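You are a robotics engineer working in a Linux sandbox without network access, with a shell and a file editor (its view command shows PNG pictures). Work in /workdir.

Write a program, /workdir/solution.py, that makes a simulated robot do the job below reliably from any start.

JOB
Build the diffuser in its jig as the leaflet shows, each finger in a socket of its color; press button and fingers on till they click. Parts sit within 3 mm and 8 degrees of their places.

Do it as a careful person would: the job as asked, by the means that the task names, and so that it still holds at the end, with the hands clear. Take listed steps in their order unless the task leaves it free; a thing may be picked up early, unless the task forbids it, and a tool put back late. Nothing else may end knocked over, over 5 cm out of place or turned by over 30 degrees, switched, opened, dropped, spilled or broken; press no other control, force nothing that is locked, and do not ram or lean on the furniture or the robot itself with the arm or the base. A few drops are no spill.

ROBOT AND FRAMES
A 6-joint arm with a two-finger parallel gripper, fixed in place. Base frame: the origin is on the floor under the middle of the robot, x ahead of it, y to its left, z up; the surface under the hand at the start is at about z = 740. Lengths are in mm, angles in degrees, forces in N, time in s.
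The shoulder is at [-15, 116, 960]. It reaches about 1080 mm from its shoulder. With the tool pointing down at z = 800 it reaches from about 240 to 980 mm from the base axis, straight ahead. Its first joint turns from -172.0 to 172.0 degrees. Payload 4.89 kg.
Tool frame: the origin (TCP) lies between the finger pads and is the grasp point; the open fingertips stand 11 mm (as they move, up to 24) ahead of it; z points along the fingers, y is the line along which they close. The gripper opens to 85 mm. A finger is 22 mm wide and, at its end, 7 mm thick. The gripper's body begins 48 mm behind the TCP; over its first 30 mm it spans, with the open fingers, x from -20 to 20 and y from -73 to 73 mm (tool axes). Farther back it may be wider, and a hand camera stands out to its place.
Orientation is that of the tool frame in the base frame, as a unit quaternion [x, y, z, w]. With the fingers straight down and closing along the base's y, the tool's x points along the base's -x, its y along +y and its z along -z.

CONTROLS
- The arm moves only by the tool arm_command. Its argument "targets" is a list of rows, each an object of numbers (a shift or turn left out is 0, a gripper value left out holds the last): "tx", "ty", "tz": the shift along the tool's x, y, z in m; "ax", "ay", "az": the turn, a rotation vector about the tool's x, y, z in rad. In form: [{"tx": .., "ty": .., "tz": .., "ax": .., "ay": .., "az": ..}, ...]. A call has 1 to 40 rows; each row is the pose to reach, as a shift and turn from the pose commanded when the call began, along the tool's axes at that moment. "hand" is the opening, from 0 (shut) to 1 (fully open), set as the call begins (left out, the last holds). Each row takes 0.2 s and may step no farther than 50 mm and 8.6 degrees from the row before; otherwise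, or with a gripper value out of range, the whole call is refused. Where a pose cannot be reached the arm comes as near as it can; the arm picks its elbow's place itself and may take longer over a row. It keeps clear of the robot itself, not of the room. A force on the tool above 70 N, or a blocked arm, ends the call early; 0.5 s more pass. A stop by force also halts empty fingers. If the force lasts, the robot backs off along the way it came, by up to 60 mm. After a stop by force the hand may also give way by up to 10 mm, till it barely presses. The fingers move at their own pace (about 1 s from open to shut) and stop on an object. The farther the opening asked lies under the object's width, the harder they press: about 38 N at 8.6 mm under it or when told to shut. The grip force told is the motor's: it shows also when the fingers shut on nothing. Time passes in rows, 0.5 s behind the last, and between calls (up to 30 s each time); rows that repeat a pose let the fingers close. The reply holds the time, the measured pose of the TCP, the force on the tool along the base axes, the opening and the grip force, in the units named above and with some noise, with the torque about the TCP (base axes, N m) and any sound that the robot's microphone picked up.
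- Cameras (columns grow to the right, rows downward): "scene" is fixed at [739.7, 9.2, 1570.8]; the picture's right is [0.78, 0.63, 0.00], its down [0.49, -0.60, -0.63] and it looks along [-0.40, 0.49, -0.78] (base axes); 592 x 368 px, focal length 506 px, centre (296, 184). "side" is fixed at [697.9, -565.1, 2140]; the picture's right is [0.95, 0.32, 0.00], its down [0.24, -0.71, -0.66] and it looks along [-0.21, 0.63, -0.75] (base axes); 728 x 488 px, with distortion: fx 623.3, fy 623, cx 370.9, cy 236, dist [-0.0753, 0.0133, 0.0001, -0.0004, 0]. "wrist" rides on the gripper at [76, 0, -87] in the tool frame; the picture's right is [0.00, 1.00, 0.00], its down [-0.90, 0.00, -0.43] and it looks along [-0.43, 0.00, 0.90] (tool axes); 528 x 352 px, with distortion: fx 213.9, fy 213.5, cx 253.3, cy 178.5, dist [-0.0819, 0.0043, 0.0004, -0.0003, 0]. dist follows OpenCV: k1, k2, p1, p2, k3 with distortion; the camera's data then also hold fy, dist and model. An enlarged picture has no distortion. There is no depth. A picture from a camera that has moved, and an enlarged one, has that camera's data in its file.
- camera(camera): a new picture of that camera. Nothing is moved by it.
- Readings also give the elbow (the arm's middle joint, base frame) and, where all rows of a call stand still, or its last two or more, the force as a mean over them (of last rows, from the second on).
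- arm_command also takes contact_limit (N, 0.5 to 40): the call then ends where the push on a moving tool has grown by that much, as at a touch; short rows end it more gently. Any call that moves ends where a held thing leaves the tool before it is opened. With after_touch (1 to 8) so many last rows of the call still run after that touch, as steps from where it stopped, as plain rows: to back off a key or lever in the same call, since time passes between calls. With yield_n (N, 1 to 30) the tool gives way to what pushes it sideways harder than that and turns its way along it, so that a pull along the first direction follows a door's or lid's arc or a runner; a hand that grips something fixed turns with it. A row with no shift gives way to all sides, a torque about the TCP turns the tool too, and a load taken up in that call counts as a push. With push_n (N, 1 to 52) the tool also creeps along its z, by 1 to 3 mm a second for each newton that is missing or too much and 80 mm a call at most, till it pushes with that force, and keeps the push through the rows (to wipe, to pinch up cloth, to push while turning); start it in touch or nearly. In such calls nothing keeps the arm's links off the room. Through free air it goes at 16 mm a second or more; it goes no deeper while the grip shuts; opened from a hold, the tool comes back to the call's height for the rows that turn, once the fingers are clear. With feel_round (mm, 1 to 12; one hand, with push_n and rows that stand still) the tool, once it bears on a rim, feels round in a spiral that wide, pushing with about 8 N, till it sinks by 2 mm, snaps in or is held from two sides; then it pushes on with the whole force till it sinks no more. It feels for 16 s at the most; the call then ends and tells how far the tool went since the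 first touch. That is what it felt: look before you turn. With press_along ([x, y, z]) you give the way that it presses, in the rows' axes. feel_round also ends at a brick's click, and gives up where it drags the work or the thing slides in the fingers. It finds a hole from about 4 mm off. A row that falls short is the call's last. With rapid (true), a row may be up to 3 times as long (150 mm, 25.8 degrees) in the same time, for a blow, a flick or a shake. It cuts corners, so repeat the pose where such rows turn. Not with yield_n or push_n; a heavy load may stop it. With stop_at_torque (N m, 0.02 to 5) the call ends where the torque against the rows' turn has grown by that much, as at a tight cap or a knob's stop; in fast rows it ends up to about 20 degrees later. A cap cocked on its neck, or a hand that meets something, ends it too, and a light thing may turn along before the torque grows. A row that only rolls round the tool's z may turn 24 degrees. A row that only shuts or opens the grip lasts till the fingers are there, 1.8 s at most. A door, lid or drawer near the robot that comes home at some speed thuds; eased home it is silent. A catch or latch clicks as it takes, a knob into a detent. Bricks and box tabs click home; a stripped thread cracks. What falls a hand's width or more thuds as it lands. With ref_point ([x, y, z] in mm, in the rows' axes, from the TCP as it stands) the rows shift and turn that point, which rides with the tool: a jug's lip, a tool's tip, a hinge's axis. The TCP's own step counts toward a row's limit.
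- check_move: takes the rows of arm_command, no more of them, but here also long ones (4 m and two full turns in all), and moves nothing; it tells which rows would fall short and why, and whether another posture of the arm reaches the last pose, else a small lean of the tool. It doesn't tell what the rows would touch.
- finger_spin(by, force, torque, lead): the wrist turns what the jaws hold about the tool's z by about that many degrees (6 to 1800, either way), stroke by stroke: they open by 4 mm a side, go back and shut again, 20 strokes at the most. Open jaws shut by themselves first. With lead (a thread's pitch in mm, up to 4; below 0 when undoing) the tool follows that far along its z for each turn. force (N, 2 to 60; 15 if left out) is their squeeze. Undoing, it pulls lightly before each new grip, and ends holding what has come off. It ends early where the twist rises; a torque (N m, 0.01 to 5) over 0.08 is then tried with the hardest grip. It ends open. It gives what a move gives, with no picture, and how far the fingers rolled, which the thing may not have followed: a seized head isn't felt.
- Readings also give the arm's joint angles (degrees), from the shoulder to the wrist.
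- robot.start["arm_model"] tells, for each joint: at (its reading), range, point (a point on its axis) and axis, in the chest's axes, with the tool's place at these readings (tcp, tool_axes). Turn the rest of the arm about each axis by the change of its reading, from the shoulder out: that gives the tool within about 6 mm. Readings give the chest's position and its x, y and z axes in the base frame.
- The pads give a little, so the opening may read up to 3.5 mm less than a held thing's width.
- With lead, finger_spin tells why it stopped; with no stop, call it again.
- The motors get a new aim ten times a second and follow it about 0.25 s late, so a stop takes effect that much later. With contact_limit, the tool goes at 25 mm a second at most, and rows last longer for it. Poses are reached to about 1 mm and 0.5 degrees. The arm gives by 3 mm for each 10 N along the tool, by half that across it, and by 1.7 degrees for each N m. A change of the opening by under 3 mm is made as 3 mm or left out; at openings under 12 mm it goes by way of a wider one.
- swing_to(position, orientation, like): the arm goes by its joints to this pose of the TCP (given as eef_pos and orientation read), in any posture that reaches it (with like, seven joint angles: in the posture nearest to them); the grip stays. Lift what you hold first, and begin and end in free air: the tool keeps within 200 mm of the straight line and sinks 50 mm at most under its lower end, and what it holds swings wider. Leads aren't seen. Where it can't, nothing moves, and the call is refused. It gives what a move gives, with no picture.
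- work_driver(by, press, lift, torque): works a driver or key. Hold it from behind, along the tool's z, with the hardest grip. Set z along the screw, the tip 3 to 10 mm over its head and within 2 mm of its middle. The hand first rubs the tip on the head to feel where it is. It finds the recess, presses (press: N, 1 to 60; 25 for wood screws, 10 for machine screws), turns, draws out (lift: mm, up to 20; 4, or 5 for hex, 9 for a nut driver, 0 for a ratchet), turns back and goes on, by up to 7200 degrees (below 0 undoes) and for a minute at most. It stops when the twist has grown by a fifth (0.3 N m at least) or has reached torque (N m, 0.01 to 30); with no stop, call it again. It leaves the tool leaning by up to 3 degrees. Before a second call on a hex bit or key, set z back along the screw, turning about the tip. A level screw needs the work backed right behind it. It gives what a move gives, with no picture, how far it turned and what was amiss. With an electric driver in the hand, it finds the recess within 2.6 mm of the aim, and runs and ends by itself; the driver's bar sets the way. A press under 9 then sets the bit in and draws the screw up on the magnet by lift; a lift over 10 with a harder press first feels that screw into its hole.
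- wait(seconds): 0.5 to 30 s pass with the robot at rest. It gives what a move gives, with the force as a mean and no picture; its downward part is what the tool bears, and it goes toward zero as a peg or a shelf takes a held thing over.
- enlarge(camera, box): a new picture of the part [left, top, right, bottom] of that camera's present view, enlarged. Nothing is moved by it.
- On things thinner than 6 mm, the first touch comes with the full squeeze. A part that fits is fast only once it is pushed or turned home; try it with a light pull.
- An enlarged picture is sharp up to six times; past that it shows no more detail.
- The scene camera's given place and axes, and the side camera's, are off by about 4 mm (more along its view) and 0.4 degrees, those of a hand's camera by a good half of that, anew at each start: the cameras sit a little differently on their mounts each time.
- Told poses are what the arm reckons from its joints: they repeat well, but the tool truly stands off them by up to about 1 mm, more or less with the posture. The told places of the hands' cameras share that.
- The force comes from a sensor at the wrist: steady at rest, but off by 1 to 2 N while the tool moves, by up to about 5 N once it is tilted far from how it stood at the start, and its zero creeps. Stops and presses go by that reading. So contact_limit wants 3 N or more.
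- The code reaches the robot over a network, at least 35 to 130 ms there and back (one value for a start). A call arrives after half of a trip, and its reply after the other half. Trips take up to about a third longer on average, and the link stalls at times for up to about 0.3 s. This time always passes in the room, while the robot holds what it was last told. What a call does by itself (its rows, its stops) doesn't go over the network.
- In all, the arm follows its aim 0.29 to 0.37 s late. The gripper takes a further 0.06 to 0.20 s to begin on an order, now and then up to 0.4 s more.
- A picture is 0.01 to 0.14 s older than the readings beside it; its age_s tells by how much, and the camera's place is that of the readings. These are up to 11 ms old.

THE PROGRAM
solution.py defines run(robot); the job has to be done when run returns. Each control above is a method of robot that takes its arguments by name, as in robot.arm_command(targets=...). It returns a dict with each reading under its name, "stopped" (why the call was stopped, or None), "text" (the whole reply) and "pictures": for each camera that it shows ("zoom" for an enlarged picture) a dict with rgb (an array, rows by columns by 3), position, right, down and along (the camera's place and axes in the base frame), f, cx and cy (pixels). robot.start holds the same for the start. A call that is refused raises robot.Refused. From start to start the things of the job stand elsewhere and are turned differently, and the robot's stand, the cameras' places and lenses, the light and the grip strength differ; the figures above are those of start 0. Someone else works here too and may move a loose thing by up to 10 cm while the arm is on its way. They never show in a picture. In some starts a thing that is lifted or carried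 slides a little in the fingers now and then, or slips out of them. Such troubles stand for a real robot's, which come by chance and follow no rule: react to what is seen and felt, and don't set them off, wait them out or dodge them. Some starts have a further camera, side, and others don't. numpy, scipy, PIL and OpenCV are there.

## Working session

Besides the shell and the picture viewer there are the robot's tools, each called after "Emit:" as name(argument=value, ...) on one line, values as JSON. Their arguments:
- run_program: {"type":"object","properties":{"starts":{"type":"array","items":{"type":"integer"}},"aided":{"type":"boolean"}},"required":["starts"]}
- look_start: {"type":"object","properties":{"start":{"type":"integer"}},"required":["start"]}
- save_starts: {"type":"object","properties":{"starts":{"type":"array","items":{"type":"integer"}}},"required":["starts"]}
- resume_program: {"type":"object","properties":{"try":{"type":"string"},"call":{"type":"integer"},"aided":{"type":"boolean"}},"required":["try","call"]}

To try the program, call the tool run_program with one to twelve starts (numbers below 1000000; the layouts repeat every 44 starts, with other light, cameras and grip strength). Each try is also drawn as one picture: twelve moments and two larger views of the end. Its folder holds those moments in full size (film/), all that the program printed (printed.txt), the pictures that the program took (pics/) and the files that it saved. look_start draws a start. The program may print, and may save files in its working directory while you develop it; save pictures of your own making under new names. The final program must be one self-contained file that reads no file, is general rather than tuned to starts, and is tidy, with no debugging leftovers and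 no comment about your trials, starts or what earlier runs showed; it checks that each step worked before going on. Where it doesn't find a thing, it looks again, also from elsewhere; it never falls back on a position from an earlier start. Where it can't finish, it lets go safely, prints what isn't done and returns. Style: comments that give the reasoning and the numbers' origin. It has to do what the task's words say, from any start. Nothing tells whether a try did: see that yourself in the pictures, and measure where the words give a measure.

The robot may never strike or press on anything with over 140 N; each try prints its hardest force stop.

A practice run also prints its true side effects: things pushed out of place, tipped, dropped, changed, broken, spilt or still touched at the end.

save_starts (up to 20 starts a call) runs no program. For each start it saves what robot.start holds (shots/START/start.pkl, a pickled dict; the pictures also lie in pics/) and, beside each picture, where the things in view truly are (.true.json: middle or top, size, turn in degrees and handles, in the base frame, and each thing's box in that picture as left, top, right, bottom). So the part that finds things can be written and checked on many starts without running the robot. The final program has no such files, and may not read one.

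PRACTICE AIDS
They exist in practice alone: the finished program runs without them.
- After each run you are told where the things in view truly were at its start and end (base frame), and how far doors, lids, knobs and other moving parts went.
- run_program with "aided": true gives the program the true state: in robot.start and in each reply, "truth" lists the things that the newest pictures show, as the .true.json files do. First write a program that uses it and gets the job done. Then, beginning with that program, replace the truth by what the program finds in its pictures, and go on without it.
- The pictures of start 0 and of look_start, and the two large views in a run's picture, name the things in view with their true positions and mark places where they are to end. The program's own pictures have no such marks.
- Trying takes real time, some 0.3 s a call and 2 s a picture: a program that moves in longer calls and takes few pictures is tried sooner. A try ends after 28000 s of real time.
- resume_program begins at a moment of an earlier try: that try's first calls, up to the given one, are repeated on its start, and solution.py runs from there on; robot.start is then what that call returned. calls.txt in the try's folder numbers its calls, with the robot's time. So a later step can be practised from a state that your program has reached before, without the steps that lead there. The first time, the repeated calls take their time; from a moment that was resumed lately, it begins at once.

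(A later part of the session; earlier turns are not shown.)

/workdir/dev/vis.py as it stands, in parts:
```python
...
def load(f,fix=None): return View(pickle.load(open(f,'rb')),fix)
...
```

```bash
cd /workdir; cat dev/src/30_arm.py dev/e2.py; cat dev/dbg.py dev/t1.py
```

```text
# ------------------------------------------------------------ hand and arm

FULL_OPENING, PAD_HALF = 85.0, 11.0
CAMERA_AT = np.array([76.0, 0.0, -87.0])


@dataclass(frozen=True, eq=False)
class Pose:
    """A tool pose with the closing line level.

    yaw is the heading of the camera's side; it is not wrapped, so that a move
    never turns through the last joint's stop. tilt swings the fingers toward
    that heading, which lifts the camera.
    """
    p: np.ndarray
    yaw: float
    tilt: float = 0.0

    @cached_property
    def R(self):
        ahead = heading(self.yaw)
        return np.c_[ahead, np.cross(-UP, ahead), -UP] @ turn([0, self.tilt, 0])

    def shifted(self, shift):
        return Pose(self.p + shift, self.yaw, self.tilt)

    def at(self, point):
        return Pose(np.array(point, float), self.yaw, self.tilt)

    def place(self, points):
        return self.p + points @ self.R.T

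    def line_to(self, goal, step=45.0, angle=8.0):
        """Evenly spaced poses up to goal; the defaults stay under a row's 50 mm and 8.6 degrees."""
        swing = np.hypot(goal.yaw - self.yaw, goal.tilt - self.tilt)
        count = max(1, int(np.ceil(max(norm(goal.p - self.p) / step, swing / angle))))
        return [Pose(self.p + t * (goal.p - self.p), self.yaw + t * (goal.yaw - self.yaw),
                     self.tilt + t * (goal.tilt - self.tilt)) for t in np.arange(1, count + 1) / count]


def tip_lead(opening):
    """How far the fingertips stand ahead of the TCP; they swing on 57.5 mm links (checked by touch)."""
    return np.sqrt(57.5 ** 2 - (opening / 2 - 5.7) ** 2) - 33.4


def tip_drop(opening, tilt):
    """How far the pads' lowest corner lies under the TCP."""
    return tip_lead(opening) * np.cos(np.radians(tilt)) + PAD_HALF * abs(np.sin(np.radians(tilt)))


def box_points(low, high, spacing):
    ticks = [np.linspace(a, b, int(np.ceil((b - a) / spacing)) + 1) for a, b in zip(low, high)]
    return np.stack(np.meshgrid(*ticks), -1).reshape(-1, 3)


@lru_cache(maxsize=None)
def hand_points(opening):
    """Points over the hand's surface in tool coordinates: (the pads' ends, all the rest)."""
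    gap, tip = opening / 2, tip_lead(opening)
    pad = box_points([-PAD_HALF, gap, tip - 8], [PAD_HALF, gap + 7, tip], 4)
    # Sections of a finger as (z, half width, inner y, outer y), from pad to housing.
    sections = np.array([(tip - 8, 11, gap, gap + 14), (tip - 36, 12, gap, gap + 15),
                         (tip - 48, 20, gap, gap + 31), (-68, 20, 10, max(66, gap + 31)),
                         (-92, 20, 10, max(66, gap + 31))])
    links = []
    for z in np.arange(sections[0, 0], sections[-1, 0], -7):
        half, inner, outer = (np.interp(-z, -sections[:, 0], sections[:, k]) for k in (1, 2, 3))
        links += [(x, y, z) for x in (-half, 0, half) for y in (inner, (inner + outer) / 2, outer)]
    mirror = np.array([1, -1, 1])
    housing = lathe([(-64, 22)] + [(z, 39) for z in range(-85, -200, -22)])[::4]
    camera = CAMERA_AT + box_points([-14, -14, -27], [14, 14, 1], 14) @ turn([0, -25.5, 0]).T
    back_box = box_points([-58, -13, -122], [-36, 13, -72], 13)
    return np.r_[pad, pad * mirror], np.r_[links, links * mirror, housing, camera, back_box]


class Linkage:
    """Closed-form reach of the elbow-up arm, with its lengths taken from the arm model."""

    def __init__(self, start):
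        model = start["arm_model"]
        chest = np.array(start["chest position"], float)
        points, tcp = chest + np.array(model["point"]), chest + np.array(model["tcp"])
        self.base = points[0]
        out, side = heading(model["at"][0]), heading(model["at"][0] + 90)
        flat = [np.array([(p - self.base) @ out, p[2]]) for p in points]
        self.upper, self.fore = norm(flat[3] - flat[1]), norm(flat[4] - flat[3])
        self.offset = (points[6] - self.base) @ side
        self.tool = (tcp - points[5]) @ np.array(model["tool_axes"])[2]
        wrist = tcp - self.tool * np.array(model["tool_axes"])[2]
        self.link = norm(wrist - points[5])

    def homeward(self, point):
        """The yaw with the last joint in mid-range: the camera faces the robot."""
        return bearing(point - self.base) + 172

    def wrist(self, pose):
        """Middles of the three wrist housings, or None if the pose is out of easy reach."""
        x, _, z = pose.R.T
        last = pose.p - self.tool * z
        spoke = (last - self.base)[:2]
        if norm(spoke) < 1.3 * self.offset:
            return None
        swing = bearing(spoke) - np.degrees(np.arcsin(self.offset / norm(spoke)))
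        side = heading(swing + 90)
        link = np.cross(side, z)
        if norm(link) < 0.45:       # within 27 degrees of the wrist's singular pose
            return None
        link /= norm(link)
        middle = last + self.link * link
        span = np.hypot((middle - self.base) @ heading(swing), middle[2] - self.base[2])
        bend = (span ** 2 - self.upper ** 2 - self.fore ** 2) / (2 * self.upper * self.fore)
        roll = np.degrees(np.arctan2(np.cross(link, x) @ z, link @ x))
        # The elbow's range is 2 to 164 degrees and the last joint's +-175; keep well inside.
        if not np.cos(np.radians(152)) < bend < np.cos(np.radians(16)) or abs(roll) > 165:
            return None
        return np.array([last, middle, middle - self.offset * side])


class Arm:
    """Sends poses as rows and keeps track of the commanded pose that rows count from."""

    def __init__(self, robot):
        self.robot = robot
        self.reading = robot.start
        self.linkage = Linkage(robot.start)
        self.opening = float(robot.start["gripper_width"])
        self.heard = ""
        self.R = Rotation.from_quat(robot.start["orientation"]).as_matrix()
        self.pose = Pose(self.p, self.linkage.homeward(self.p))
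        self.resume_from_reading()

    @property
    def p(self):
        return np.array(self.reading["eef_pos"], float)

    @property
    def width(self):
        return float(self.reading["gripper_width"])

    @property
    def true_pose(self):
        """The pose as read; it lies up to 1 mm off the commanded one."""
        R = Rotation.from_quat(self.reading["orientation"]).as_matrix()
        return Thing("tool", self.p, R)

    def resume_from_reading(self):
        R = self.true_pose.R
        yaw = self.pose.yaw + wrap(bearing(R[:, 1]) + 90 - self.pose.yaw)
        self.pose = Pose(self.p, yaw, float(np.degrees(np.arctan2(R[:, 2] @ heading(yaw), -R[2, 2]))))
        self.R = R

    def rows(self, poses):
        return [dict(zip(("tx", "ty", "tz", "ax", "ay", "az"),
                         map(float, np.r_[(pose.p - self.pose.p) @ self.R / 1000,
                                          Rotation.from_matrix(self.R.T @ pose.R).as_rotvec()])))
                for pose in poses]

    def send(self, poses, **options):
        """Runs the poses; False if the arm was stopped or fell short on the way."""
        for first in range(0, len(poses), 40):
            part = poses[first:first + 40]
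            self.reading = self.robot.arm_command(targets=self.rows(part), **options)
            self.heard += "".join(line for line in self.reading["text"].splitlines() if line.startswith("heard"))
            if self.reading["stopped"] or norm(self.p - part[-1].p) > 4:
                self.stopped_on(part)
                return False
            self.pose, self.R = part[-1], part[-1].R
        return True

    def stopped_on(self, poses):
        """After a stop the commanded pose lies on the rows' line, as far as the tool got."""
        way = poses[-1].p - self.pose.p
        straight = all(pose.yaw == self.pose.yaw and pose.tilt == self.pose.tilt for pose in poses)
        on_line = self.pose.p + way * ((self.p - self.pose.p) @ way) / max(way @ way, 1e-9)
        if straight and norm(on_line - self.p) < 2.5:
            self.pose = self.pose.at(on_line)
        else:
            self.resume_from_reading()

    def set_hand(self, opening):
        self.send([self.pose], hand=opening / FULL_OPENING)
        self.opening = opening or self.width

    def feel(self, goal, limit, step=5.0):
        """Goes straight toward goal; True if it met a push of limit N on the way."""
        return not self.send(self.pose.line_to(self.pose.at(goal), step), contact_limit=limit)


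import pickle
FIX=np.array([1.146,0.089,6.131,0.245,0.013,-0.086]); WHITE=np.array([165,172,168.])
def brief(r):
    keep=[l for l in r['text'].split('\n') if not l.startswith(('chest','joint','elbow','orientation','moment'))]
    return ' | '.join(keep)[:230]
def go(A,pose,hold=2,step=45,**kw):
    ok=A.send(A.pose.line_to(pose,step)+[pose]*hold,**kw)
    if not ok: print('STOP',A.reading['text'])
def zoom(A,P,rad,name):
    w=A.robot.start['pictures']['wrist']; s=A.robot.start
    v=View(w); R0=Rotation.from_quat(s['orientation']).as_matrix(); t=A.true_pose
    v.p=t.p+t.R@R0.T@(v.p-s['eef_pos']); v.R=t.R@R0.T@v.R
    u=v.project(np.array(P,float)); h=max(rad*v.focal[0]/v.depth(np.array(P,float)),30)
    r=A.robot.enlarge(camera='wrist',box=[int(b) for b in (u[0]-1.5*h,max(0,u[1]-h),u[0]+1.5*h,u[1]+h)])
    pic=r['pictures']['zoom']; pic['tool']=(t.p,t.R); pickle.dump(pic,open(name+'.pkl','wb'))
    print('   truth',[(t['name'],t['centre'],t['tilt']) for t in r.get('truth',[]) if 'finger' in t['name'] and norm(np.array(t['centre'])-P)<45])
    return View(pic,FIX,WHITE)
def run(robot):
    np.set_printoptions(suppress=True,precision=2,linewidth=200)
    A=Arm(robot); T=739.6
    print(vars(A.linkage))
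    # small corrections
    P=Pose(np.array([450,420,930.]),225); go(A,P)
    for k in range(3): A.reading=robot.wait(seconds=.5); print('wait',A.p-P.p)
    for k in range(6):
        go(A,A.pose.shifted(P.p-A.p)); print('corr',A.p-P.p)
    for k in range(6):
        go(A,P.shifted([0,0,20*(k%2)])); print('updown',A.p-A.pose.p)
    U,V=heading(-45),heading(45); B=np.array([491.4,590.4,0])
    for n,(c,P,hole,sock) in enumerate((('pink',[528,358],(176,-50),0),('teal',[466,478],(176,0),1))):
        P=level(P,T); look=Pose(P+[0,0,100],225); look=look.shifted(-76*look.R[:,0]); go(A,look.at(level(look.p,930)),hand=26/85); go(A,look)
        v=zoom(A,P+7*UP,30,f'lie{n}'); f=track([v],match_fingers(v,c,P,40,.75)[0],LYING); print(f)
        home=A.linkage.homeward(P); yaw=home+wrap(bearing(f.axis)-home); tilt=-40-FINGER_DIP[c]*.4
        g=Pose(f.p,yaw,tilt); corner=np.array([11,0,tip_lead(14)])
        Apt=level(f.p+f.axis*(7+(f.p[2]-T-1)/np.tan(np.radians(-tilt))),T+1)
        g=g.at(Apt-g.R@corner); print('grasp',g.p,g.yaw,g.tilt,A.linkage.wrist(g))
        go(A,g.at(level(g.p,870))); go(A,g.shifted(10*UP)); go(A,g,step=5); print(brief(A.reading))
        t=A.true_pose; held=Thing(c,(f.p-t.p)@t.R,t.R.T@f.R); A.set_hand(0); print(brief(A.reading))
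        go(A,g.shifted(60*UP),step=20); t=A.true_pose; pred=Thing(c,t.place(held.p),t.R@held.R)
        v=zoom(A,pred.p+10*pred.axis,25,f'held{n}'); f2=track([v],pred,(2,2,2,10,10,.1)); print('inhand',(f2.p-pred.p)@pred.R,f2.axis@pred.R,f2.match)
        go(A,g.at(level(g.p,880)))
        pt=np.degrees(np.arctan2(held.axis[0],-held.axis[2])); H=level(B+U*hole[0]+V*hole[1],T+12)
        q=Pose(H,135,pt); q=q.at(H-q.R@held.p); print('place',q.p,pt,A.linkage.wrist(q),'pad over shoulder',q.p[2]-tip_drop(14,pt)-H[2])
        go(A,q.at(level(q.p,880))); go(A,q.shifted(14*UP))
        t=A.true_pose; pred=Thing(c,t.place(held.p),t.R@held.R)
        v=zoom(A,pred.p+10*pred.axis,25,f'over{n}'); f2=track([v],pred,(2,2,2,10,10,.1)); print('inhand',(f2.p-pred.p)@pred.R,f2.axis@pred.R,f2.match, f2.p-H)
        print(A.feel(q.p,3,2),A.p-q.p,brief(A.reading))
        A.set_hand(26); go(A,A.pose.shifted(60*UP),step=15)
        look=Pose(H+[0,0,90],225); go(A,look.at(level(look.p,880))); go(A,look)
        v=zoom(A,H+12*UP,28,f'stand{n}'); f=track([v],Thing(c,H,np.eye(3)),STANDING); print('stand',f.p-H,f.match); f3=track([v],f,FREE); print(f3.p-H,f3.axis)
        g=Pose(f.p+(tip_lead(14)+3)*UP,225); go(A,g.shifted(40*UP)); go(A,g,step=10); t=A.true_pose; held=Thing(c,(f.p-t.p)@t.R,t.R.T@f.R); print(held.p)
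        A.set_hand(0); print(brief(A.reading)); go(A,g.at(level(g.p,930)),step=20)
        S=Pose(level(B,910),225); go(A,S.at(level(S.p,930))); go(A,S)
        v=zoom(A,level(B,827),62,f'plate{n}'); pl=track([v],Thing('plate',level(B,T+79),turn(225*UP)),FLAT); print('plate',pl.p,bearing(pl.R[:,0]),pl.match)
        K=pl.place(socket_offset(sock)+8*UP); q=S.at(K+(tip_lead(14)+3)*UP-S.R@(held.p*[1,0,0])); go(A,q.at(level(q.p,910))); go(A,q.shifted(12*UP))
        t=A.true_pose; pred=Thing(c,t.place(held.p),t.R@held.R)
        v=zoom(A,pred.p+5*pred.axis,25,f'ins{n}'); f2=track([v],pred,(2,2,2,10,10,.1)); print('inhand',(f2.p-pred.p)@pred.R,f2.axis@pred.R,f2.match, f2.p-K)
        print(A.feel(q.p-UP,3,2),A.p-q.p,brief(A.reading))
        print(A.feel(q.p-12*UP,22,1),A.p-q.p,brief(A.reading))
        A.reading=robot.wait(seconds=.5); print(A.p-q.p,brief(A.reading))
        A.set_hand(26); print(brief(A.reading)); go(A,A.pose.at(level(A.p,930)),step=15); print(A.p-A.pose.p)
        zoom(A,K,62,f'done{n}')
import json,pickle,glob,os,sys
def loadpic(f):
    if f.endswith('.pkl'): return pickle.load(open(f,'rb'))
    d=json.load(open(f[:-4]+'.json')); d['rgb']=cv2.imread(f)[:,:,::-1]; return d
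def draw(view,things,span=.8,gain=170,k=2):
    im=cv2.resize((view.rgb*gain).clip(0,255).astype(np.uint8),None,fx=k,fy=k,interpolation=cv2.INTER_CUBIC)
    for t in things:
        own,n,seen,sc,real=find_edges(view,t,span)
        for u,s,r in zip(view.project(t.place(own)),seen,real):
            cv2.circle(im,tuple(np.rint(u*k-.5).astype(int)),1,(255,255,0),-1)
            if r: cv2.circle(im,tuple(np.rint(s*k-.5).astype(int)),1,(0,0,255),-1)
    return im
def show(im,f='/workdir/dev/m.png'): cv2.imwrite(f,np.nan_to_num(im)[:,:,::-1].clip(0,255).astype(np.uint8))
def grid(ims,n):
    H=max(i.shape[0] for i in ims); W=max(i.shape[1] for i in ims)
    o=np.zeros((H*((len(ims)+n-1)//n),W*n,3),np.uint8)
    for k,i in enumerate(ims): o[k//n*H:k//n*H+i.shape[0],k%n*W:k%n*W+i.shape[1]]=i
    return o
np.set_printoptions(suppress=True,linewidth=200,precision=2)
exec(open('src/10_head.py').read()+open('src/20_vision.py').read()+open('dbg.py').read())
import time
fix=np.load('fix7.npy'); W=np.array([165,172,168.]); D='../runs/006_start7/'
ims=[]
for n,c,P in (('long','pink',[528,358,739.5]),('short','teal',[466,478,739.5])):
    vs=[View(loadpic(D+f'{n}_{k}.pkl'),fix,W) for k in range(3)]
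    t0=time.time(); g=match_fingers(vs[0],c,np.array(P),45,.75)[0]; print(g.p,g.axis,g.match,time.time()-t0)
    for v in vs:
        for fr in (LYING,FREE):
            t0=time.time(); t=track([v],g,fr); print(t.p,t.axis.round(3),bearing(t.axis),t.match,time.time()-t0)
    t=track(vs,g,FREE); print('all',t.p,t.axis.round(3),t.match)
    ims.append(draw(vs[0],[t]))
    # profile residuals
    R=[]
    for v in vs[:2]:
        own,nn,seen,sc,real=find_edges(v,t,.8); gap=((seen-v.project(t.place(own)))*nn).sum(1)/sc
        R+=list(zip(own[:,2],norm(own[:,:2]),gap))
    R=np.array(R)
    print([(s,round(float(np.median(R[np.rint(R[:,0]/2)*2==s,2])),2)) for s in range(-8,38,2) if (np.rint(R[:,0]/2)*2==s).any()])
for n,P,fr,a in (('button',[327,406,739.5],STANDING,0),('baffle',[611,635,740],STANDING,0),('plate',[388,715,739.5],FLAT,-102),('bowl',[491,590,739.5],STANDING,0)):
    vs=[View(loadpic(f),fix,W) for f in sorted(glob.glob(D+f'{n}_?.pkl'))]
    g=Thing(n,np.array(P,float),turn(a*UP))
    for v in vs:
        t=track([v],g,fr); print(n,t.p,bearing(t.R[:,0]),t.match)
    t=track(vs,g,(9,9,9,.1,.1,fr[5])); print('all',t.p,t.match)
    own,nn,seen,sc,real=find_edges(vs[0],t,.8); gap=((seen-vs[0].project(t.place(own)))*nn).sum(1)/sc; print([np.median(x).round(2) for x in np.array_split(gap,6)])
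    ims.append(draw(vs[0 if n!='button' else 2],[t]))
show(grid(ims,2))
```

View /workdir/runs/008_start7/film.png

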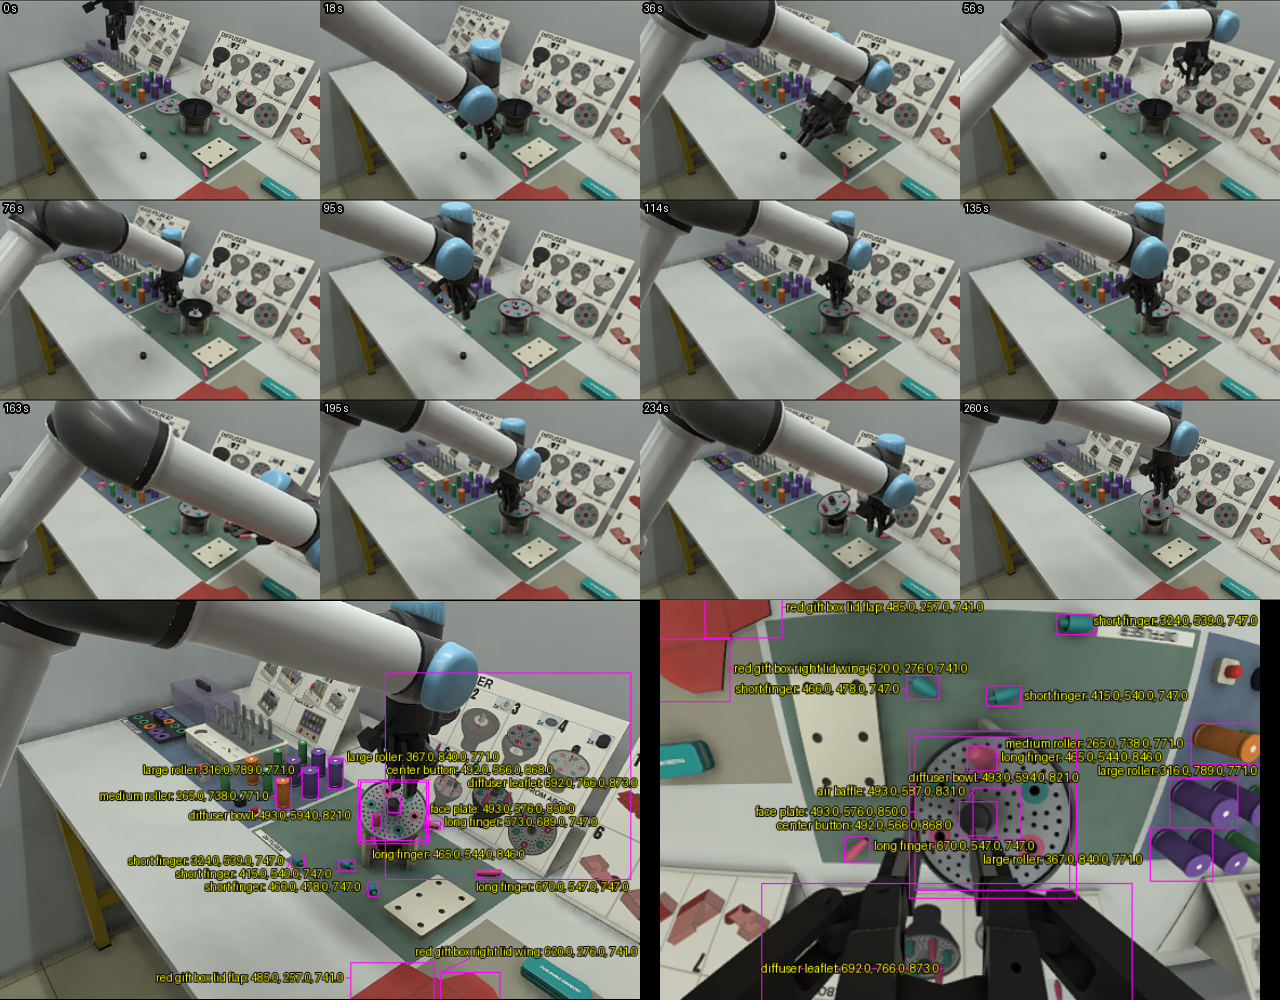

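```bash
cd /workdir/runs/008_start7; cat ../../dev/tile.py; python3 ../../dev/tile.py /workdir/dev/m.png 3 pics/121_zoom.png pics/128_zoom.png pics/133_zoom.png pics/140_zoom.png pics/148_zoom.png pics/151_zoom.png pics/158_zoom.png pics/161_zoom.png; sed -n 100,160p calls.txt | cut -c1-220
```

```text
import sys,cv2,numpy as np
out=sys.argv[1]; n=int(sys.argv[2]); ims=[cv2.imread(f) for f in sys.argv[3:]]
H=max(i.shape[0] for i in ims); W=max(i.shape[1] for i in ims)
o=np.zeros((H*((len(ims)+n-1)//n),W*n,3),np.uint8)
for k,(i,f) in enumerate(zip(ims,sys.argv[3:])):
    i=i.copy(); cv2.putText(i,f.split('/')[-1][:-4],(4,16),0,0.5,(0,255,255),1)
    o[k//n*H:k//n*H+i.shape[0],k%n*W:k%n*W+i.shape[1]]=i
cv2.imwrite(out,o)
100 151.1 s arm_command
101 152.7 s arm_command
102 154.2 s arm_command
103 155.9 s arm_command
104 156.0 s enlarge
105 157.6 s arm_command
106 163.1 s arm_command
107 164.9 s arm_command
108 164.9 s enlarge
109 167.3 s arm_command
110 168.6 s arm_command
111 170.6 s arm_command
112 174.5 s arm_command
113 175.9 s arm_command
114 175.9 s enlarge
115 177.3 s arm_command
116 179.2 s arm_command
117 180.6 s arm_command
118 183.3 s arm_command
119 185.5 s arm_command
120 186.8 s arm_command
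121 186.9 s enlarge
122 188.3 s arm_command
123 189.6 s arm_command
124 189.7 s enlarge
125 191.8 s arm_command
126 195.3 s arm_command
127 196.3 s wait
128 197.7 s arm_command
129 200.0 s arm_command
130 200.1 s enlarge
131 201.7 s arm_command
132 203.4 s arm_command
133 203.4 s enlarge
134 207.9 s arm_command
135 209.6 s arm_command
136 212.6 s arm_command
137 214.2 s arm_command
138 215.7 s arm_command
139 215.8 s enlarge
140 217.4 s arm_command
141 221.1 s arm_command
142 222.6 s arm_command
143 222.7 s enlarge
144 224.9 s arm_command
145 226.5 s arm_command
146 228.5 s arm_command
147 232.4 s arm_command
148 233.8 s arm_command
149 233.8 s enlarge
150 235.3 s arm_command
151 237.2 s arm_command
152 238.6 s arm_command
153 241.3 s arm_command
154 243.2 s arm_command
155 244.6 s arm_command
156 244.7 s enlarge
157 246.1 s arm_command
158 247.4 s arm_command
159 247.5 s enlarge
160 248.9 s arm_command
```

View /workdir/dev/m.png

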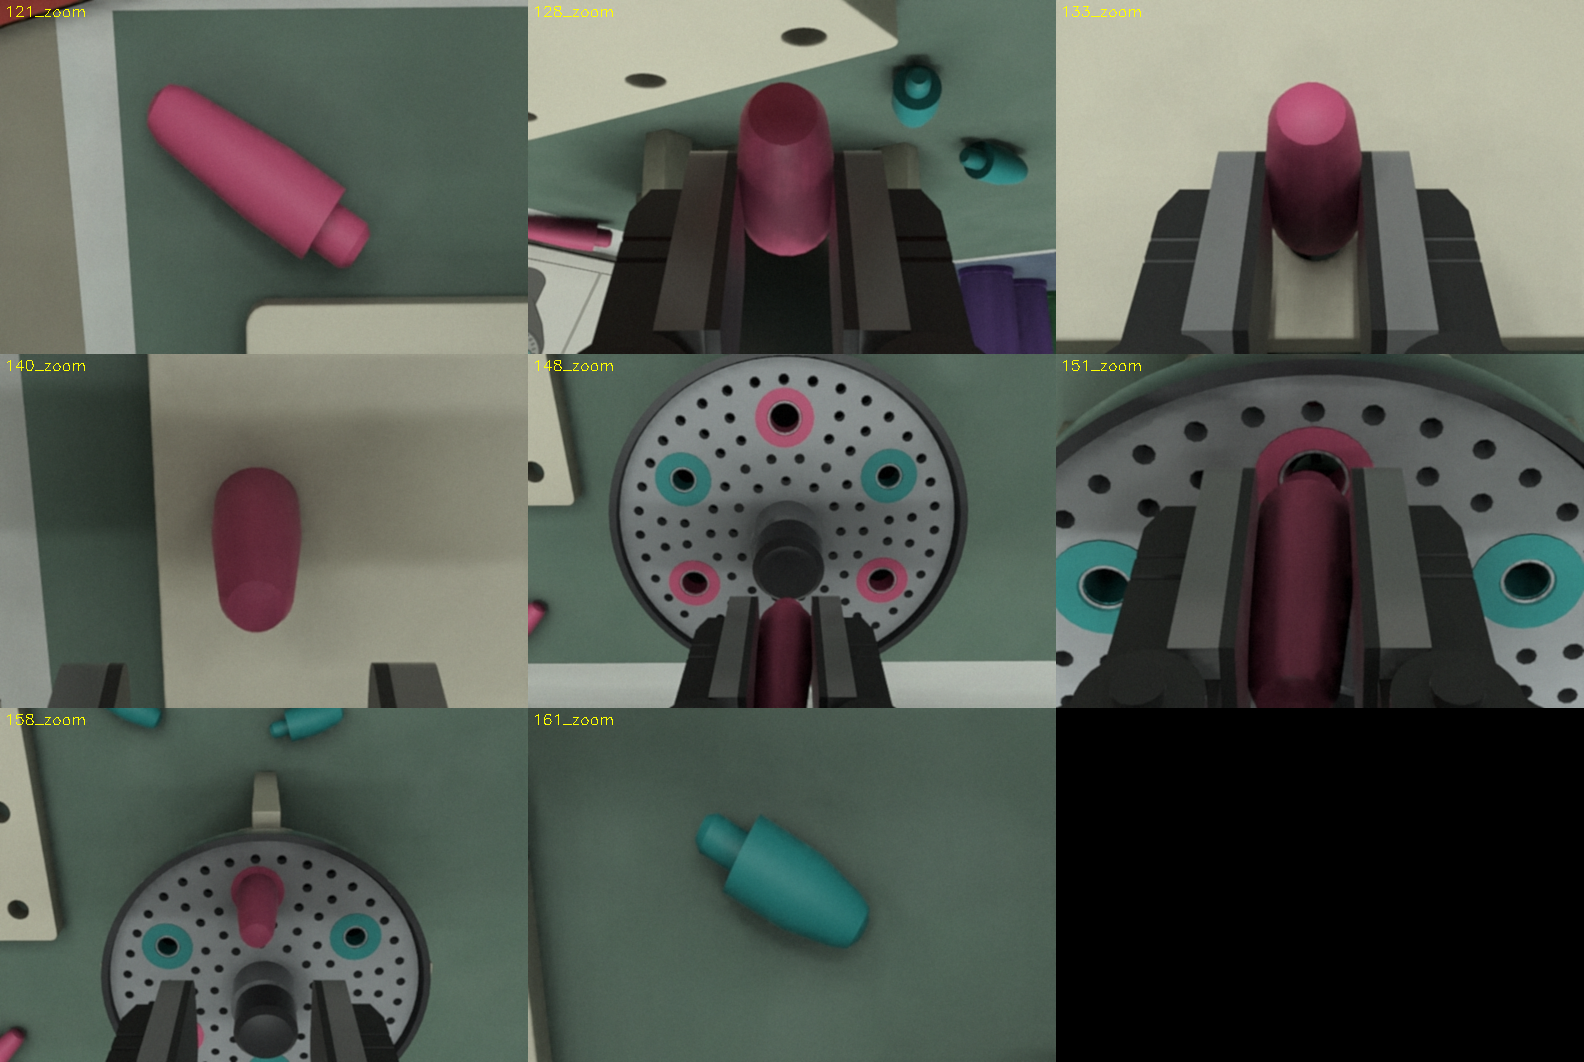

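```bash
cd /workdir; cat dev/stats.py | head -40; python3 - <<'E'
import json
d=json.load(open('/workdir/shots/7/pics/000_scene.true.json'))
print(type(d)); 
for t in (d if isinstance(d,list) else d.get('things',d)):
    if any(k in t['name'] for k in ('finger','bowl','plate','baffle','button','leaflet')): print(t)
E
ls runs/006_start7 runs/007_start7 runs/002_start1 | head -120; nproc
```

```text
import pickle,json,numpy as np,glob,collections
U=np.array([1,-1,0])/2**.5; V=np.array([1,1,0])/2**.5
al=collections.defaultdict(list)
for i in range(20):
    th={}
    for f in glob.glob(f'/workdir/shots/{i}/pics/*.true.json'):
        for t in json.load(open(f))['things']: th[(t['name'],tuple(t['centre']))]=t
    th=list(th.values())
    b=[x for x in th if x['name']=='diffuser bowl']
    if b: B=np.array(b[0]['centre'])
    else:
        l=[x for x in th if x['name']=='lamp lens']
        l2=[x for x in th if x['name']=='red gift box lid flap']
        if l: B=np.array(l[0]['centre'])+[277,-97,43]
        elif l2: B=np.array(l2[0]['centre'])+[6,333,55]
        else: print(i,'none',[t['name'] for t in th]); continue
    print(i,B,(B@U).round(),(B@V).round())
    for t in th:
        d=np.array(t['centre'])-B
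        al[t['name']].append((round(d@U),round(d@V),t['centre'][2],t.get('tilt'),t.get('size'),t.get('yaw')))
for k,v in al.items():
    if k in('air baffle','face plate','center button','long finger','short finger'):
        print(k,[(a[0],a[1]) for a in v],set((a[2],a[3]) for a in v))
    else:
        seen=[]
        for a in v:
            if not any(abs(a[0]-s[0])+abs(a[1]-s[1])<5 for s in seen): seen.append(a)
        print(k,seen)
pickle.dump(dict(al),open('dev/al.pkl','wb'))
<class 'dict'>
{'name': 'air baffle', 'centre': [611.0, 635.0, 752.0], 'size': [48.0, 48.0, 25.0], 'yaw': -55.0, 'tilt': 0, 'foot_top_z': [740.0, 765.0], 'box': [404, 213, 428, 232]}
{'name': 'face plate', 'centre': [388.0, 715.0, 751.0], 'size': [117.0, 115.0, 22.0], 'yaw': -132.0, 'tilt': 0, 'foot_top_z': [740.0, 762.0], 'box': [288, 181, 335, 211]}
{'name': 'center button', 'centre': [327.0, 406.0, 749.0], 'size': [22.0, 22.0, 17.0], 'yaw': -164.0, 'tilt': 0, 'foot_top_z': [740.0, 757.0], 'box': [259, 280, 271, 294]}
{'name': 'long finger', 'centre': [528.0, 358.0, 747.0], 'size': [14.0, 14.0, 44.0], 'yaw': -13.0, 'tilt': 95, 'foot_top_z': [737.0, 757.0], 'box': [374, 305, 385, 329]}
{'name': 'long finger', 'centre': [573.0, 689.0, 747.0], 'size': [14.0, 14.0, 44.0], 'yaw': 59.0, 'tilt': 95, 'foot_top_z': [737.0, 757.0], 'box': [392, 203, 407, 211]}
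{'name': 'long finger', 'centre': [670.0, 547.0, 747.0], 'size': [14.0, 14.0, 44.0], 'yaw': -180.0, 'tilt': 95, 'foot_top_z': [738.0, 756.0], 'box': [440, 248, 463, 255]}
{'name': 'short finger', 'centre': [324.0, 539.0, 747.0], 'size': [14.0, 14.0, 33.0], 'yaw': 135.0, 'tilt': 90, 'foot_top_z': [740.0, 754.0], 'box': [269, 235, 281, 246]}
{'name': 'short finger', 'centre': [466.0, 478.0, 747.0], 'size': [14.0, 14.0, 33.0], 'yaw': 105.0, 'tilt': 90, 'foot_top_z': [740.0, 754.0], 'box': [340, 259, 349, 273]}
{'name': 'short finger', 'centre': [415.0, 540.0, 747.0], 'size': [14.0, 14.0, 33.0], 'yaw': 151.0, 'tilt': 90, 'foot_top_z': [740.0, 754.0], 'box': [313, 239, 328, 249]}
{'name': 'diffuser bowl', 'centre': [491.0, 590.0, 796.0], 'size': [125.0, 125.0, 112.0], 'yaw': -45.0, 'tilt': 0, 'foot_top_z': [740.0, 852.0], 'box': [330, 181, 394, 232]}
runs/002_start1:
pics

runs/006_start7:
baffle_0.pkl
baffle_0.png
baffle_1.pkl
baffle_1.png
bowl_0.pkl
bowl_0.png
bowl_1.pkl
bowl_1.png
bowl_2.pkl
bowl_2.png
button_0.pkl
button_0.png
button_1.pkl
button_1.png
button_2.pkl
button_2.png
calls.txt
film
film.png
handA.pkl
handA.png
handAs.pkl
handAs.png
handB.pkl
handB.png
handBs.pkl
handBs.png
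long_0.pkl
long_0.png
long_1.pkl
long_1.png
long_2.pkl
long_2.png
pics
plate_0.pkl
plate_0.png
plate_1.pkl
plate_1.png
plate_2.pkl
plate_2.png
printed.txt
rack_0.pkl
rack_0.png
rack_1.pkl
rack_1.png
rack_2.pkl
rack_2.png
rack_3.pkl
rack_3.png
rack_4.pkl
rack_4.png
rack_5.pkl
rack_5.png
rack_6.pkl
rack_6.png
rack_7.pkl
rack_7.png
short_0.pkl
short_0.png
short_1.pkl
short_1.png
short_2.pkl
short_2.png
solution.py
wide_0.pkl
wide_0.png
wide_1.pkl
wide_1.png
wide_2.pkl
wide_2.png

runs/007_start7:
baffle_done.pkl
baffle_done.png
baffle_held.pkl
baffle_held.png
baffle_over.pkl
baffle_over.png
button_done.pkl
button_done.png
button_held.pkl
button_held.png
button_over.pkl
button_over.png
calls.txt
film
film.png
pics
plate_done.pkl
plate_done.png
plate_held.pkl
plate_held.png
plate_over.pkl
plate_over.png
printed.txt
solution.py
2
```

```bash
cd /workdir/runs; python3 ../dev/tile.py /workdir/dev/m.png 3 006_start7/wide_0.png 006_start7/wide_1.png 006_start7/baffle_0.png 007_start7/baffle_held.png 007_start7/baffle_over.png 007_start7/baffle_done.png 007_start7/plate_held.png 007_start7/plate_over.png 007_start7/plate_done.png 007_start7/button_held.png 007_start7/button_over.png 007_start7/button_done.png; cat 007_start7/printed.txt | cut -c1-260 | head -70; cat ../dev/g3.py | head -60
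```

```text
TOUCH time: 6.1 | eef_pos: [400.2, 380.2, 764.0] | contact_force: [0.2, 0.0, 0.7] | moment: [-0.01, 0.05, 0.01] | gripper_width: 14.0 | finger_force: 0.1 | stopped in row 8: the force on the tool changed by as much as was asked; the commanded pose now lies on 
time: 7.1 | eef_pos: [400.2, 380.2, 764.1] | contact_force: [0.3, -0.3, 0.1] | mean force: [0.17, -0.19, 0.25] | moment: [0.03, 0.05, 0.01] | gripper_width: 14.0 | finger_force: 0.1 || None
[400.2 380.2 774. ] time: 8.7 | eef_pos: [400.0, 380.2, 774.1] | contact_force: [0.0, -0.1, -0.5] | mean force: [0.05, -0.29, -0.3] | moment: [0.03, 0.0, -0.01] | gripper_width: 14.0 | finger_force: 0.0 || None
TOUCH time: 14.2 | eef_pos: [399.8, 380.2, 763.6] | contact_force: [0.3, 0.1, 1.0] | moment: [0.0, -0.01, 0.01] | gripper_width: 26.0 | finger_force: 0.1 | stopped in row 8: the force on the tool changed by as much as was asked; the commanded pose now lies on 
time: 15.3 | eef_pos: [399.8, 380.2, 763.6] | contact_force: [0.3, 0.0, 0.4] | mean force: [0.18, -0.05, 0.57] | moment: [0.0, 0.03, 0.02] | gripper_width: 26.0 | finger_force: 0.1 || None
[399.8 380.2 773.6] time: 16.9 | eef_pos: [399.4, 380.0, 773.3] | contact_force: [0.0, 0.2, 0.0] | mean force: [-0.05, -0.04, -0.16] | moment: [-0.02, 0.01, -0.02] | gripper_width: 26.0 | finger_force: 0.0 || None
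TOUCH time: 22.0 | eef_pos: [399.9, 379.5, 760.5] | contact_force: [0.3, -0.1, 1.2] | moment: [0.06, 0.03, 0.02] | gripper_width: 50.0 | finger_force: 0.3 | stopped in row 10: the force on the tool changed by as much as was asked; the commanded pose now lies o
time: 23.1 | eef_pos: [400.0, 379.4, 760.6] | contact_force: [0.0, -0.3, 0.7] | mean force: [0.05, -0.15, 0.76] | moment: [0.03, 0.01, 0.0] | gripper_width: 50.0 | finger_force: 0.1 || None
[399.9 379.5 770.5] time: 24.6 | eef_pos: [400.0, 379.8, 770.2] | contact_force: [0.1, 0.0, -0.3] | mean force: [-0.04, -0.01, -0.23] | moment: [0.01, 0.01, -0.02] | gripper_width: 50.0 | finger_force: 0.1 || None
TOUCH time: 30.0 | eef_pos: [399.7, 380.4, 764.8] | contact_force: [1.5, 0.7, 0.4] | moment: [-0.03, 0.12, 0.06] | gripper_width: 26.0 | finger_force: 0.1 | stopped in row 7: the force on the tool changed by as much as was asked; the commanded pose now lies on
time: 31.0 | eef_pos: [399.7, 380.4, 764.9] | contact_force: [1.5, 0.9, 0.1] | mean force: [1.54, 0.88, 0.11] | moment: [-0.07, 0.13, 0.04] | gripper_width: 26.0 | finger_force: 0.1 || None
[399.7 380.4 774.8] time: 32.6 | eef_pos: [399.6, 380.4, 774.5] | contact_force: [1.5, 1.3, -1.1] | mean force: [1.6, 0.88, -1.01] | moment: [-0.07, 0.09, 0.0] | gripper_width: 26.0 | finger_force: 0.0 || None
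TOUCH time: 39.6 | eef_pos: [400.6, 380.0, 763.5] | contact_force: [-0.2, -0.5, 0.7] | moment: [0.02, 0.06, -0.01] | gripper_width: 14.0 | finger_force: 0.1 | stopped in row 8: the force on the tool changed by as much as was asked; the commanded pose now lies 
time: 40.7 | eef_pos: [400.6, 380.0, 763.5] | contact_force: [0.1, -0.5, 0.3] | mean force: [-0.03, -0.67, 0.39] | moment: [0.04, 0.07, -0.03] | gripper_width: 14.0 | finger_force: 0.0 || None
[400.6 380.  773.5] time: 42.2 | eef_pos: [400.3, 380.0, 773.9] | contact_force: [0.0, -0.1, -0.3] | mean force: [-0.07, -0.33, -0.27] | moment: [0.0, 0.09, 0.0] | gripper_width: 14.0 | finger_force: 0.1 || None
exact [0.34 0.07 0.4 ] [ 0.24  0.17 -0.7 ]
GRIP 0 time: 53.1 | eef_pos: [610.8, 634.3, 771.9] | contact_force: [0.0, 0.0, 0.7] | mean force: [0.08, 0.04, 0.35] | moment: [0.0, -0.03, 0.01] | gripper_width: 15.6 | finger_force: 35.6 || None
time: 55.8 | eef_pos: [610.6, 633.7, 930.3] | contact_force: [0.4, -0.4, -0.6] | mean force: [0.17, -0.28, -0.11] | moment: [0.06, 0.06, -0.02] | gripper_width: 15.6 | finger_force: 35.8 || None
exact [-0.05  0.53 -0.3 ] [ 0.55 -0.27 -0.4 ]
TOUCH time: 64.8 | eef_pos: [491.1, 590.4, 827.9] | contact_force: [-0.9, -0.2, 0.4] | moment: [0.03, 0.06, 0.02] | gripper_width: 15.6 | finger_force: 35.2 | stopped in row 18: the force on the tool changed by as much as was asked; the commanded pose now lies
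time: 65.8 | eef_pos: [491.1, 590.4, 827.9] | contact_force: [-0.3, -0.1, 0.0] | mean force: [-0.39, -0.03, 0.03] | moment: [0.02, 0.04, 0.01] | gripper_width: 15.6 | finger_force: 35.5 || None
GRIP 30 time: 67.2 | eef_pos: [492.2, 590.6, 827.9] | contact_force: [0.4, 0.2, 0.2] | mean force: [0.38, 0.11, 0.17] | moment: [-0.02, 0.06, 0.01] | gripper_width: 30.4 | finger_force: 0.1 || None
[('air baffle', [493.0, 591.0, 809.0], -101.0, 0), ('face plate', [388.0, 715.0, 751.0], -132.0, 0), ('center button', [327.0, 406.0, 749.0], -164.0, 0), ('diffuser bowl', [492.0, 590.0, 796.0], -44.0, 0)]
exact [-0.62  0.08  0.4 ] [-0.02  0.08 -0.6 ]
GRIP 0 time: 77.8 | eef_pos: [388.0, 713.7, 774.0] | contact_force: [0.2, -0.1, 1.3] | mean force: [0.2, 0.07, 0.4] | moment: [-0.08, 0.05, 0.02] | gripper_width: 24.0 | finger_force: 36.1 || None
time: 80.5 | eef_pos: [387.8, 713.8, 930.2] | contact_force: [0.2, 0.3, -0.8] | mean force: [0.03, 0.04, -0.5] | moment: [-0.05, 0.02, -0.01] | gripper_width: 24.0 | finger_force: 35.7 || None
exact [ 0.15  0.23 -0.1 ] [ 0.15  0.23 -0.2 ]
TOUCH time: 88.4 | eef_pos: [491.7, 590.6, 853.1] | contact_force: [-0.4, 0.7, 0.3] | moment: [0.07, 0.06, 0.02] | gripper_width: 24.0 | finger_force: 35.7 | stopped in row 12: the force on the tool changed by as much as was asked; the commanded pose now lies 
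time: 89.5 | eef_pos: [491.4, 590.1, 853.1] | contact_force: [-1.0, 1.9, 0.2] | mean force: [-0.68, 1.45, 0.35] | moment: [0.03, 0.12, 0.04] | gripper_width: 24.0 | finger_force: 35.2 || None
GRIP 40 time: 90.9 | eef_pos: [492.5, 589.9, 853.3] | contact_force: [-0.1, -0.1, -0.1] | mean force: [-0.22, 0.37, -0.05] | moment: [0.01, -0.01, 0.01] | gripper_width: 40.0 | finger_force: 0.1 || None
[('air baffle', [492.0, 590.0, 809.0], -99.0, 0), ('face plate', [492.0, 589.0, 830.0], -165.0, 0), ('center button', [327.0, 406.0, 749.0], -164.0, 0), ('diffuser bowl', [492.0, 590.0, 796.0], -42.0, 0)]
exact [-0.5   1.25  0.3 ] [-0.6  -0.55  0.4 ]
GRIP 0 time: 101.3 | eef_pos: [328.4, 406.3, 767.1] | contact_force: [0.3, 0.0, 0.3] | mean force: [0.52, -0.1, 0.25] | moment: [-0.01, 0.04, 0.01] | gripper_width: 22.0 | finger_force: 36.0 || None
time: 104.2 | eef_pos: [327.6, 405.7, 929.9] | contact_force: [0.0, -0.3, -0.8] | mean force: [0.02, -0.39, -0.4] | moment: [0.04, 0.0, -0.01] | gripper_width: 22.0 | finger_force: 35.9 || None
exact [-0.05 -0.57 -0.1 ] [-0.25  0.33 -0.2 ]
TOUCH time: 110.6 | eef_pos: [491.8, 590.6, 876.4] | contact_force: [0.3, 0.1, -0.3] | moment: [0.0, 0.06, -0.01] | gripper_width: 22.0 | finger_force: 35.8 | stopped in row 5: the force on the tool changed by as much as was asked; the commanded pose now lies 
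time: 111.7 | eef_pos: [491.6, 590.3, 876.6] | contact_force: [-0.4, 1.8, 0.5] | mean force: [-0.15, 1.08, 0.19] | moment: [0.04, 0.07, -0.02] | gripper_width: 22.0 | finger_force: 36.1 || None
time: 114.4 | eef_pos: [491.2, 591.0, 868.4] | contact_force: [-3.8, 1.0, 19.2] | mean force: [-3.22, 1.37, 14.6] | moment: [-0.1, 0.18, 0.01] | gripper_width: 22.0 | finger_force: 36.1 | heard: snap || None
time: 117.2 | eef_pos: [491.4, 591.2, 866.9] | contact_force: [-5.3, 2.2, 29.4] | mean force: [-5.51, 1.46, 28.06] | moment: [-0.06, 0.15, 0.01] | gripper_width: 22.0 | finger_force: 36.0 || None
GRIP 36 time: 119.3 | eef_pos: [491.7, 591.1, 867.0] | contact_force: [0.0, 0.1, 0.3] | mean force: [-0.1, 0.42, 0.3] | moment: [-0.02, -0.01, 0.01] | gripper_width: 36.0 | finger_force: 0.0 || None
STOP time: 121.3
eef_pos: [492.1, 588.3, 916.0]
orientation: [-0.384, 0.923, 0.001, 0.002]
contact_force: [0.7, 0.3, -0.1]
mean force: [0.55, 0.02, -0.02]
moment: [-0.04, 0.09, -0.01]
gripper_width: 36.0
finger_force: 0.1
joint angles: [43.1, 36.3, 0.0, 75.3, 112.0, 89.9, -2.1]
elbow: [239.0, 176.9, 1301.9]
joints allow a turn about the tool's z of: [170.0, -170.0]
chest position: [-0.0, 0.1, 960.2]
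chest axes: [[1.0, 0.0, 0.0], [0.0, 1.0, 0.0], [0.0, 0.0, 1.0]]
[('air baffle', [492.0, 591.0, 809.0], -99.0, 0), ('face plate', [492.0, 590.0, 830.0], -164.0, 0), ('center button', [491.0, 590.0, 850.0], -163.0, 0), ('diffuser bowl', [491.0, 590.0, 796.0], -42.0, 0)]
dict_keys(['stopped', 'text', 'time', 'eef_pos', 'orientation', 'contact_force', 'mean force', 'moment', 'gripper_width', 'finger_force', 'joint angles', 'elbow', "joints allow a turn about the tool's z of", 'chest position', 'chest axes', 'truth', 'pictures']
from vis import *
import itertools
D='/workdir/runs/006_start7/'
def box(lo,hi,R=np.eye(3),o=np.zeros(3)):
    C=np.array(list(itertools.product(*zip(lo,hi))),float)@R.T+o
    return [(C[i],C[j]) for i in range(8) for j in range(i) if bin(i^j).count('1')==1]
Rc=np.array([[0,1,0],[-.902,0,-.431],[-.431,0,.902]]).T
h=13
E=box([-11,h,-13.5],[11,h+7,24])+box([-11,-h-7,-13.5],[11,-h,24])+box([-13,-13,-26],[13,13,0],Rc,np.array([76,0,-87]))+box([-58,-12,-118],[-38,12,-72])+box([-6,-65,-75],[6,65,-65])
a=np.linspace(0,2*np.pi,25)
for z in(-105,-140,-180):
    C=np.c_[38*np.cos(a),38*np.sin(a),a*0+z]; E+=list(zip(C[:-1],C[1:]))
ims=[]
for n,off in (('handA',[0,0]),('handB',[0,0]),('handAs',[0,0]),('handBs',[0,0])):
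    v=load(D+n+'.pkl'); im=cv2.resize((255*(v.rgb/255)**.5).astype(np.uint8),None,fx=2,fy=2,interpolation=cv2.INTER_CUBIC)
    off={'handA':[-7,-6],'handB':[-7,-6]}.get(n,[0,0]); off=np.array([0,0])
    for p,q in E:
        u=(v.project(np.array([p,q])@v.pic['R'].T+v.pic['tcp'])+off)*2
        cv2.line(im,tuple(u[0].astype(int)),tuple(u[1].astype(int)),(255,255,0),1)
    w=im.shape[1]; im=im[:,w//2-400:w//2+300]; ims.append(np.pad(im,((0,980-im.shape[0]),(0,0),(0,0))))
show(np.hstack(ims[:3]).astype(float),'m.png')
B={0:(456,555),1:(526,555),2:(456,696),3:(456,555),5:(421,661),6:(385,626),10:(456,626),12:(491,661),15:(385,626),17:(456,626),18:(456,555),19:(385,555)}
ims=[]
for i,b in B.items():
    s=pickle.load(open(f'../shots/{i}/start.pkl','rb')); v=View(s['pictures']['side'])
    im,_=v.ortho(b,740,500,2,-45); im=np.nan_to_num(im)
    for m in (-400,-200,0,170): im[250-m//2,::3]=(255,255,0)
    for m in (-240,0,240): im[::3,250+m//2]=(255,255,0)
    ims.append(im[80:])
show(np.vstack([np.hstack(ims[i:i+4]) for i in(0,4,8)]),'m2.png')
```

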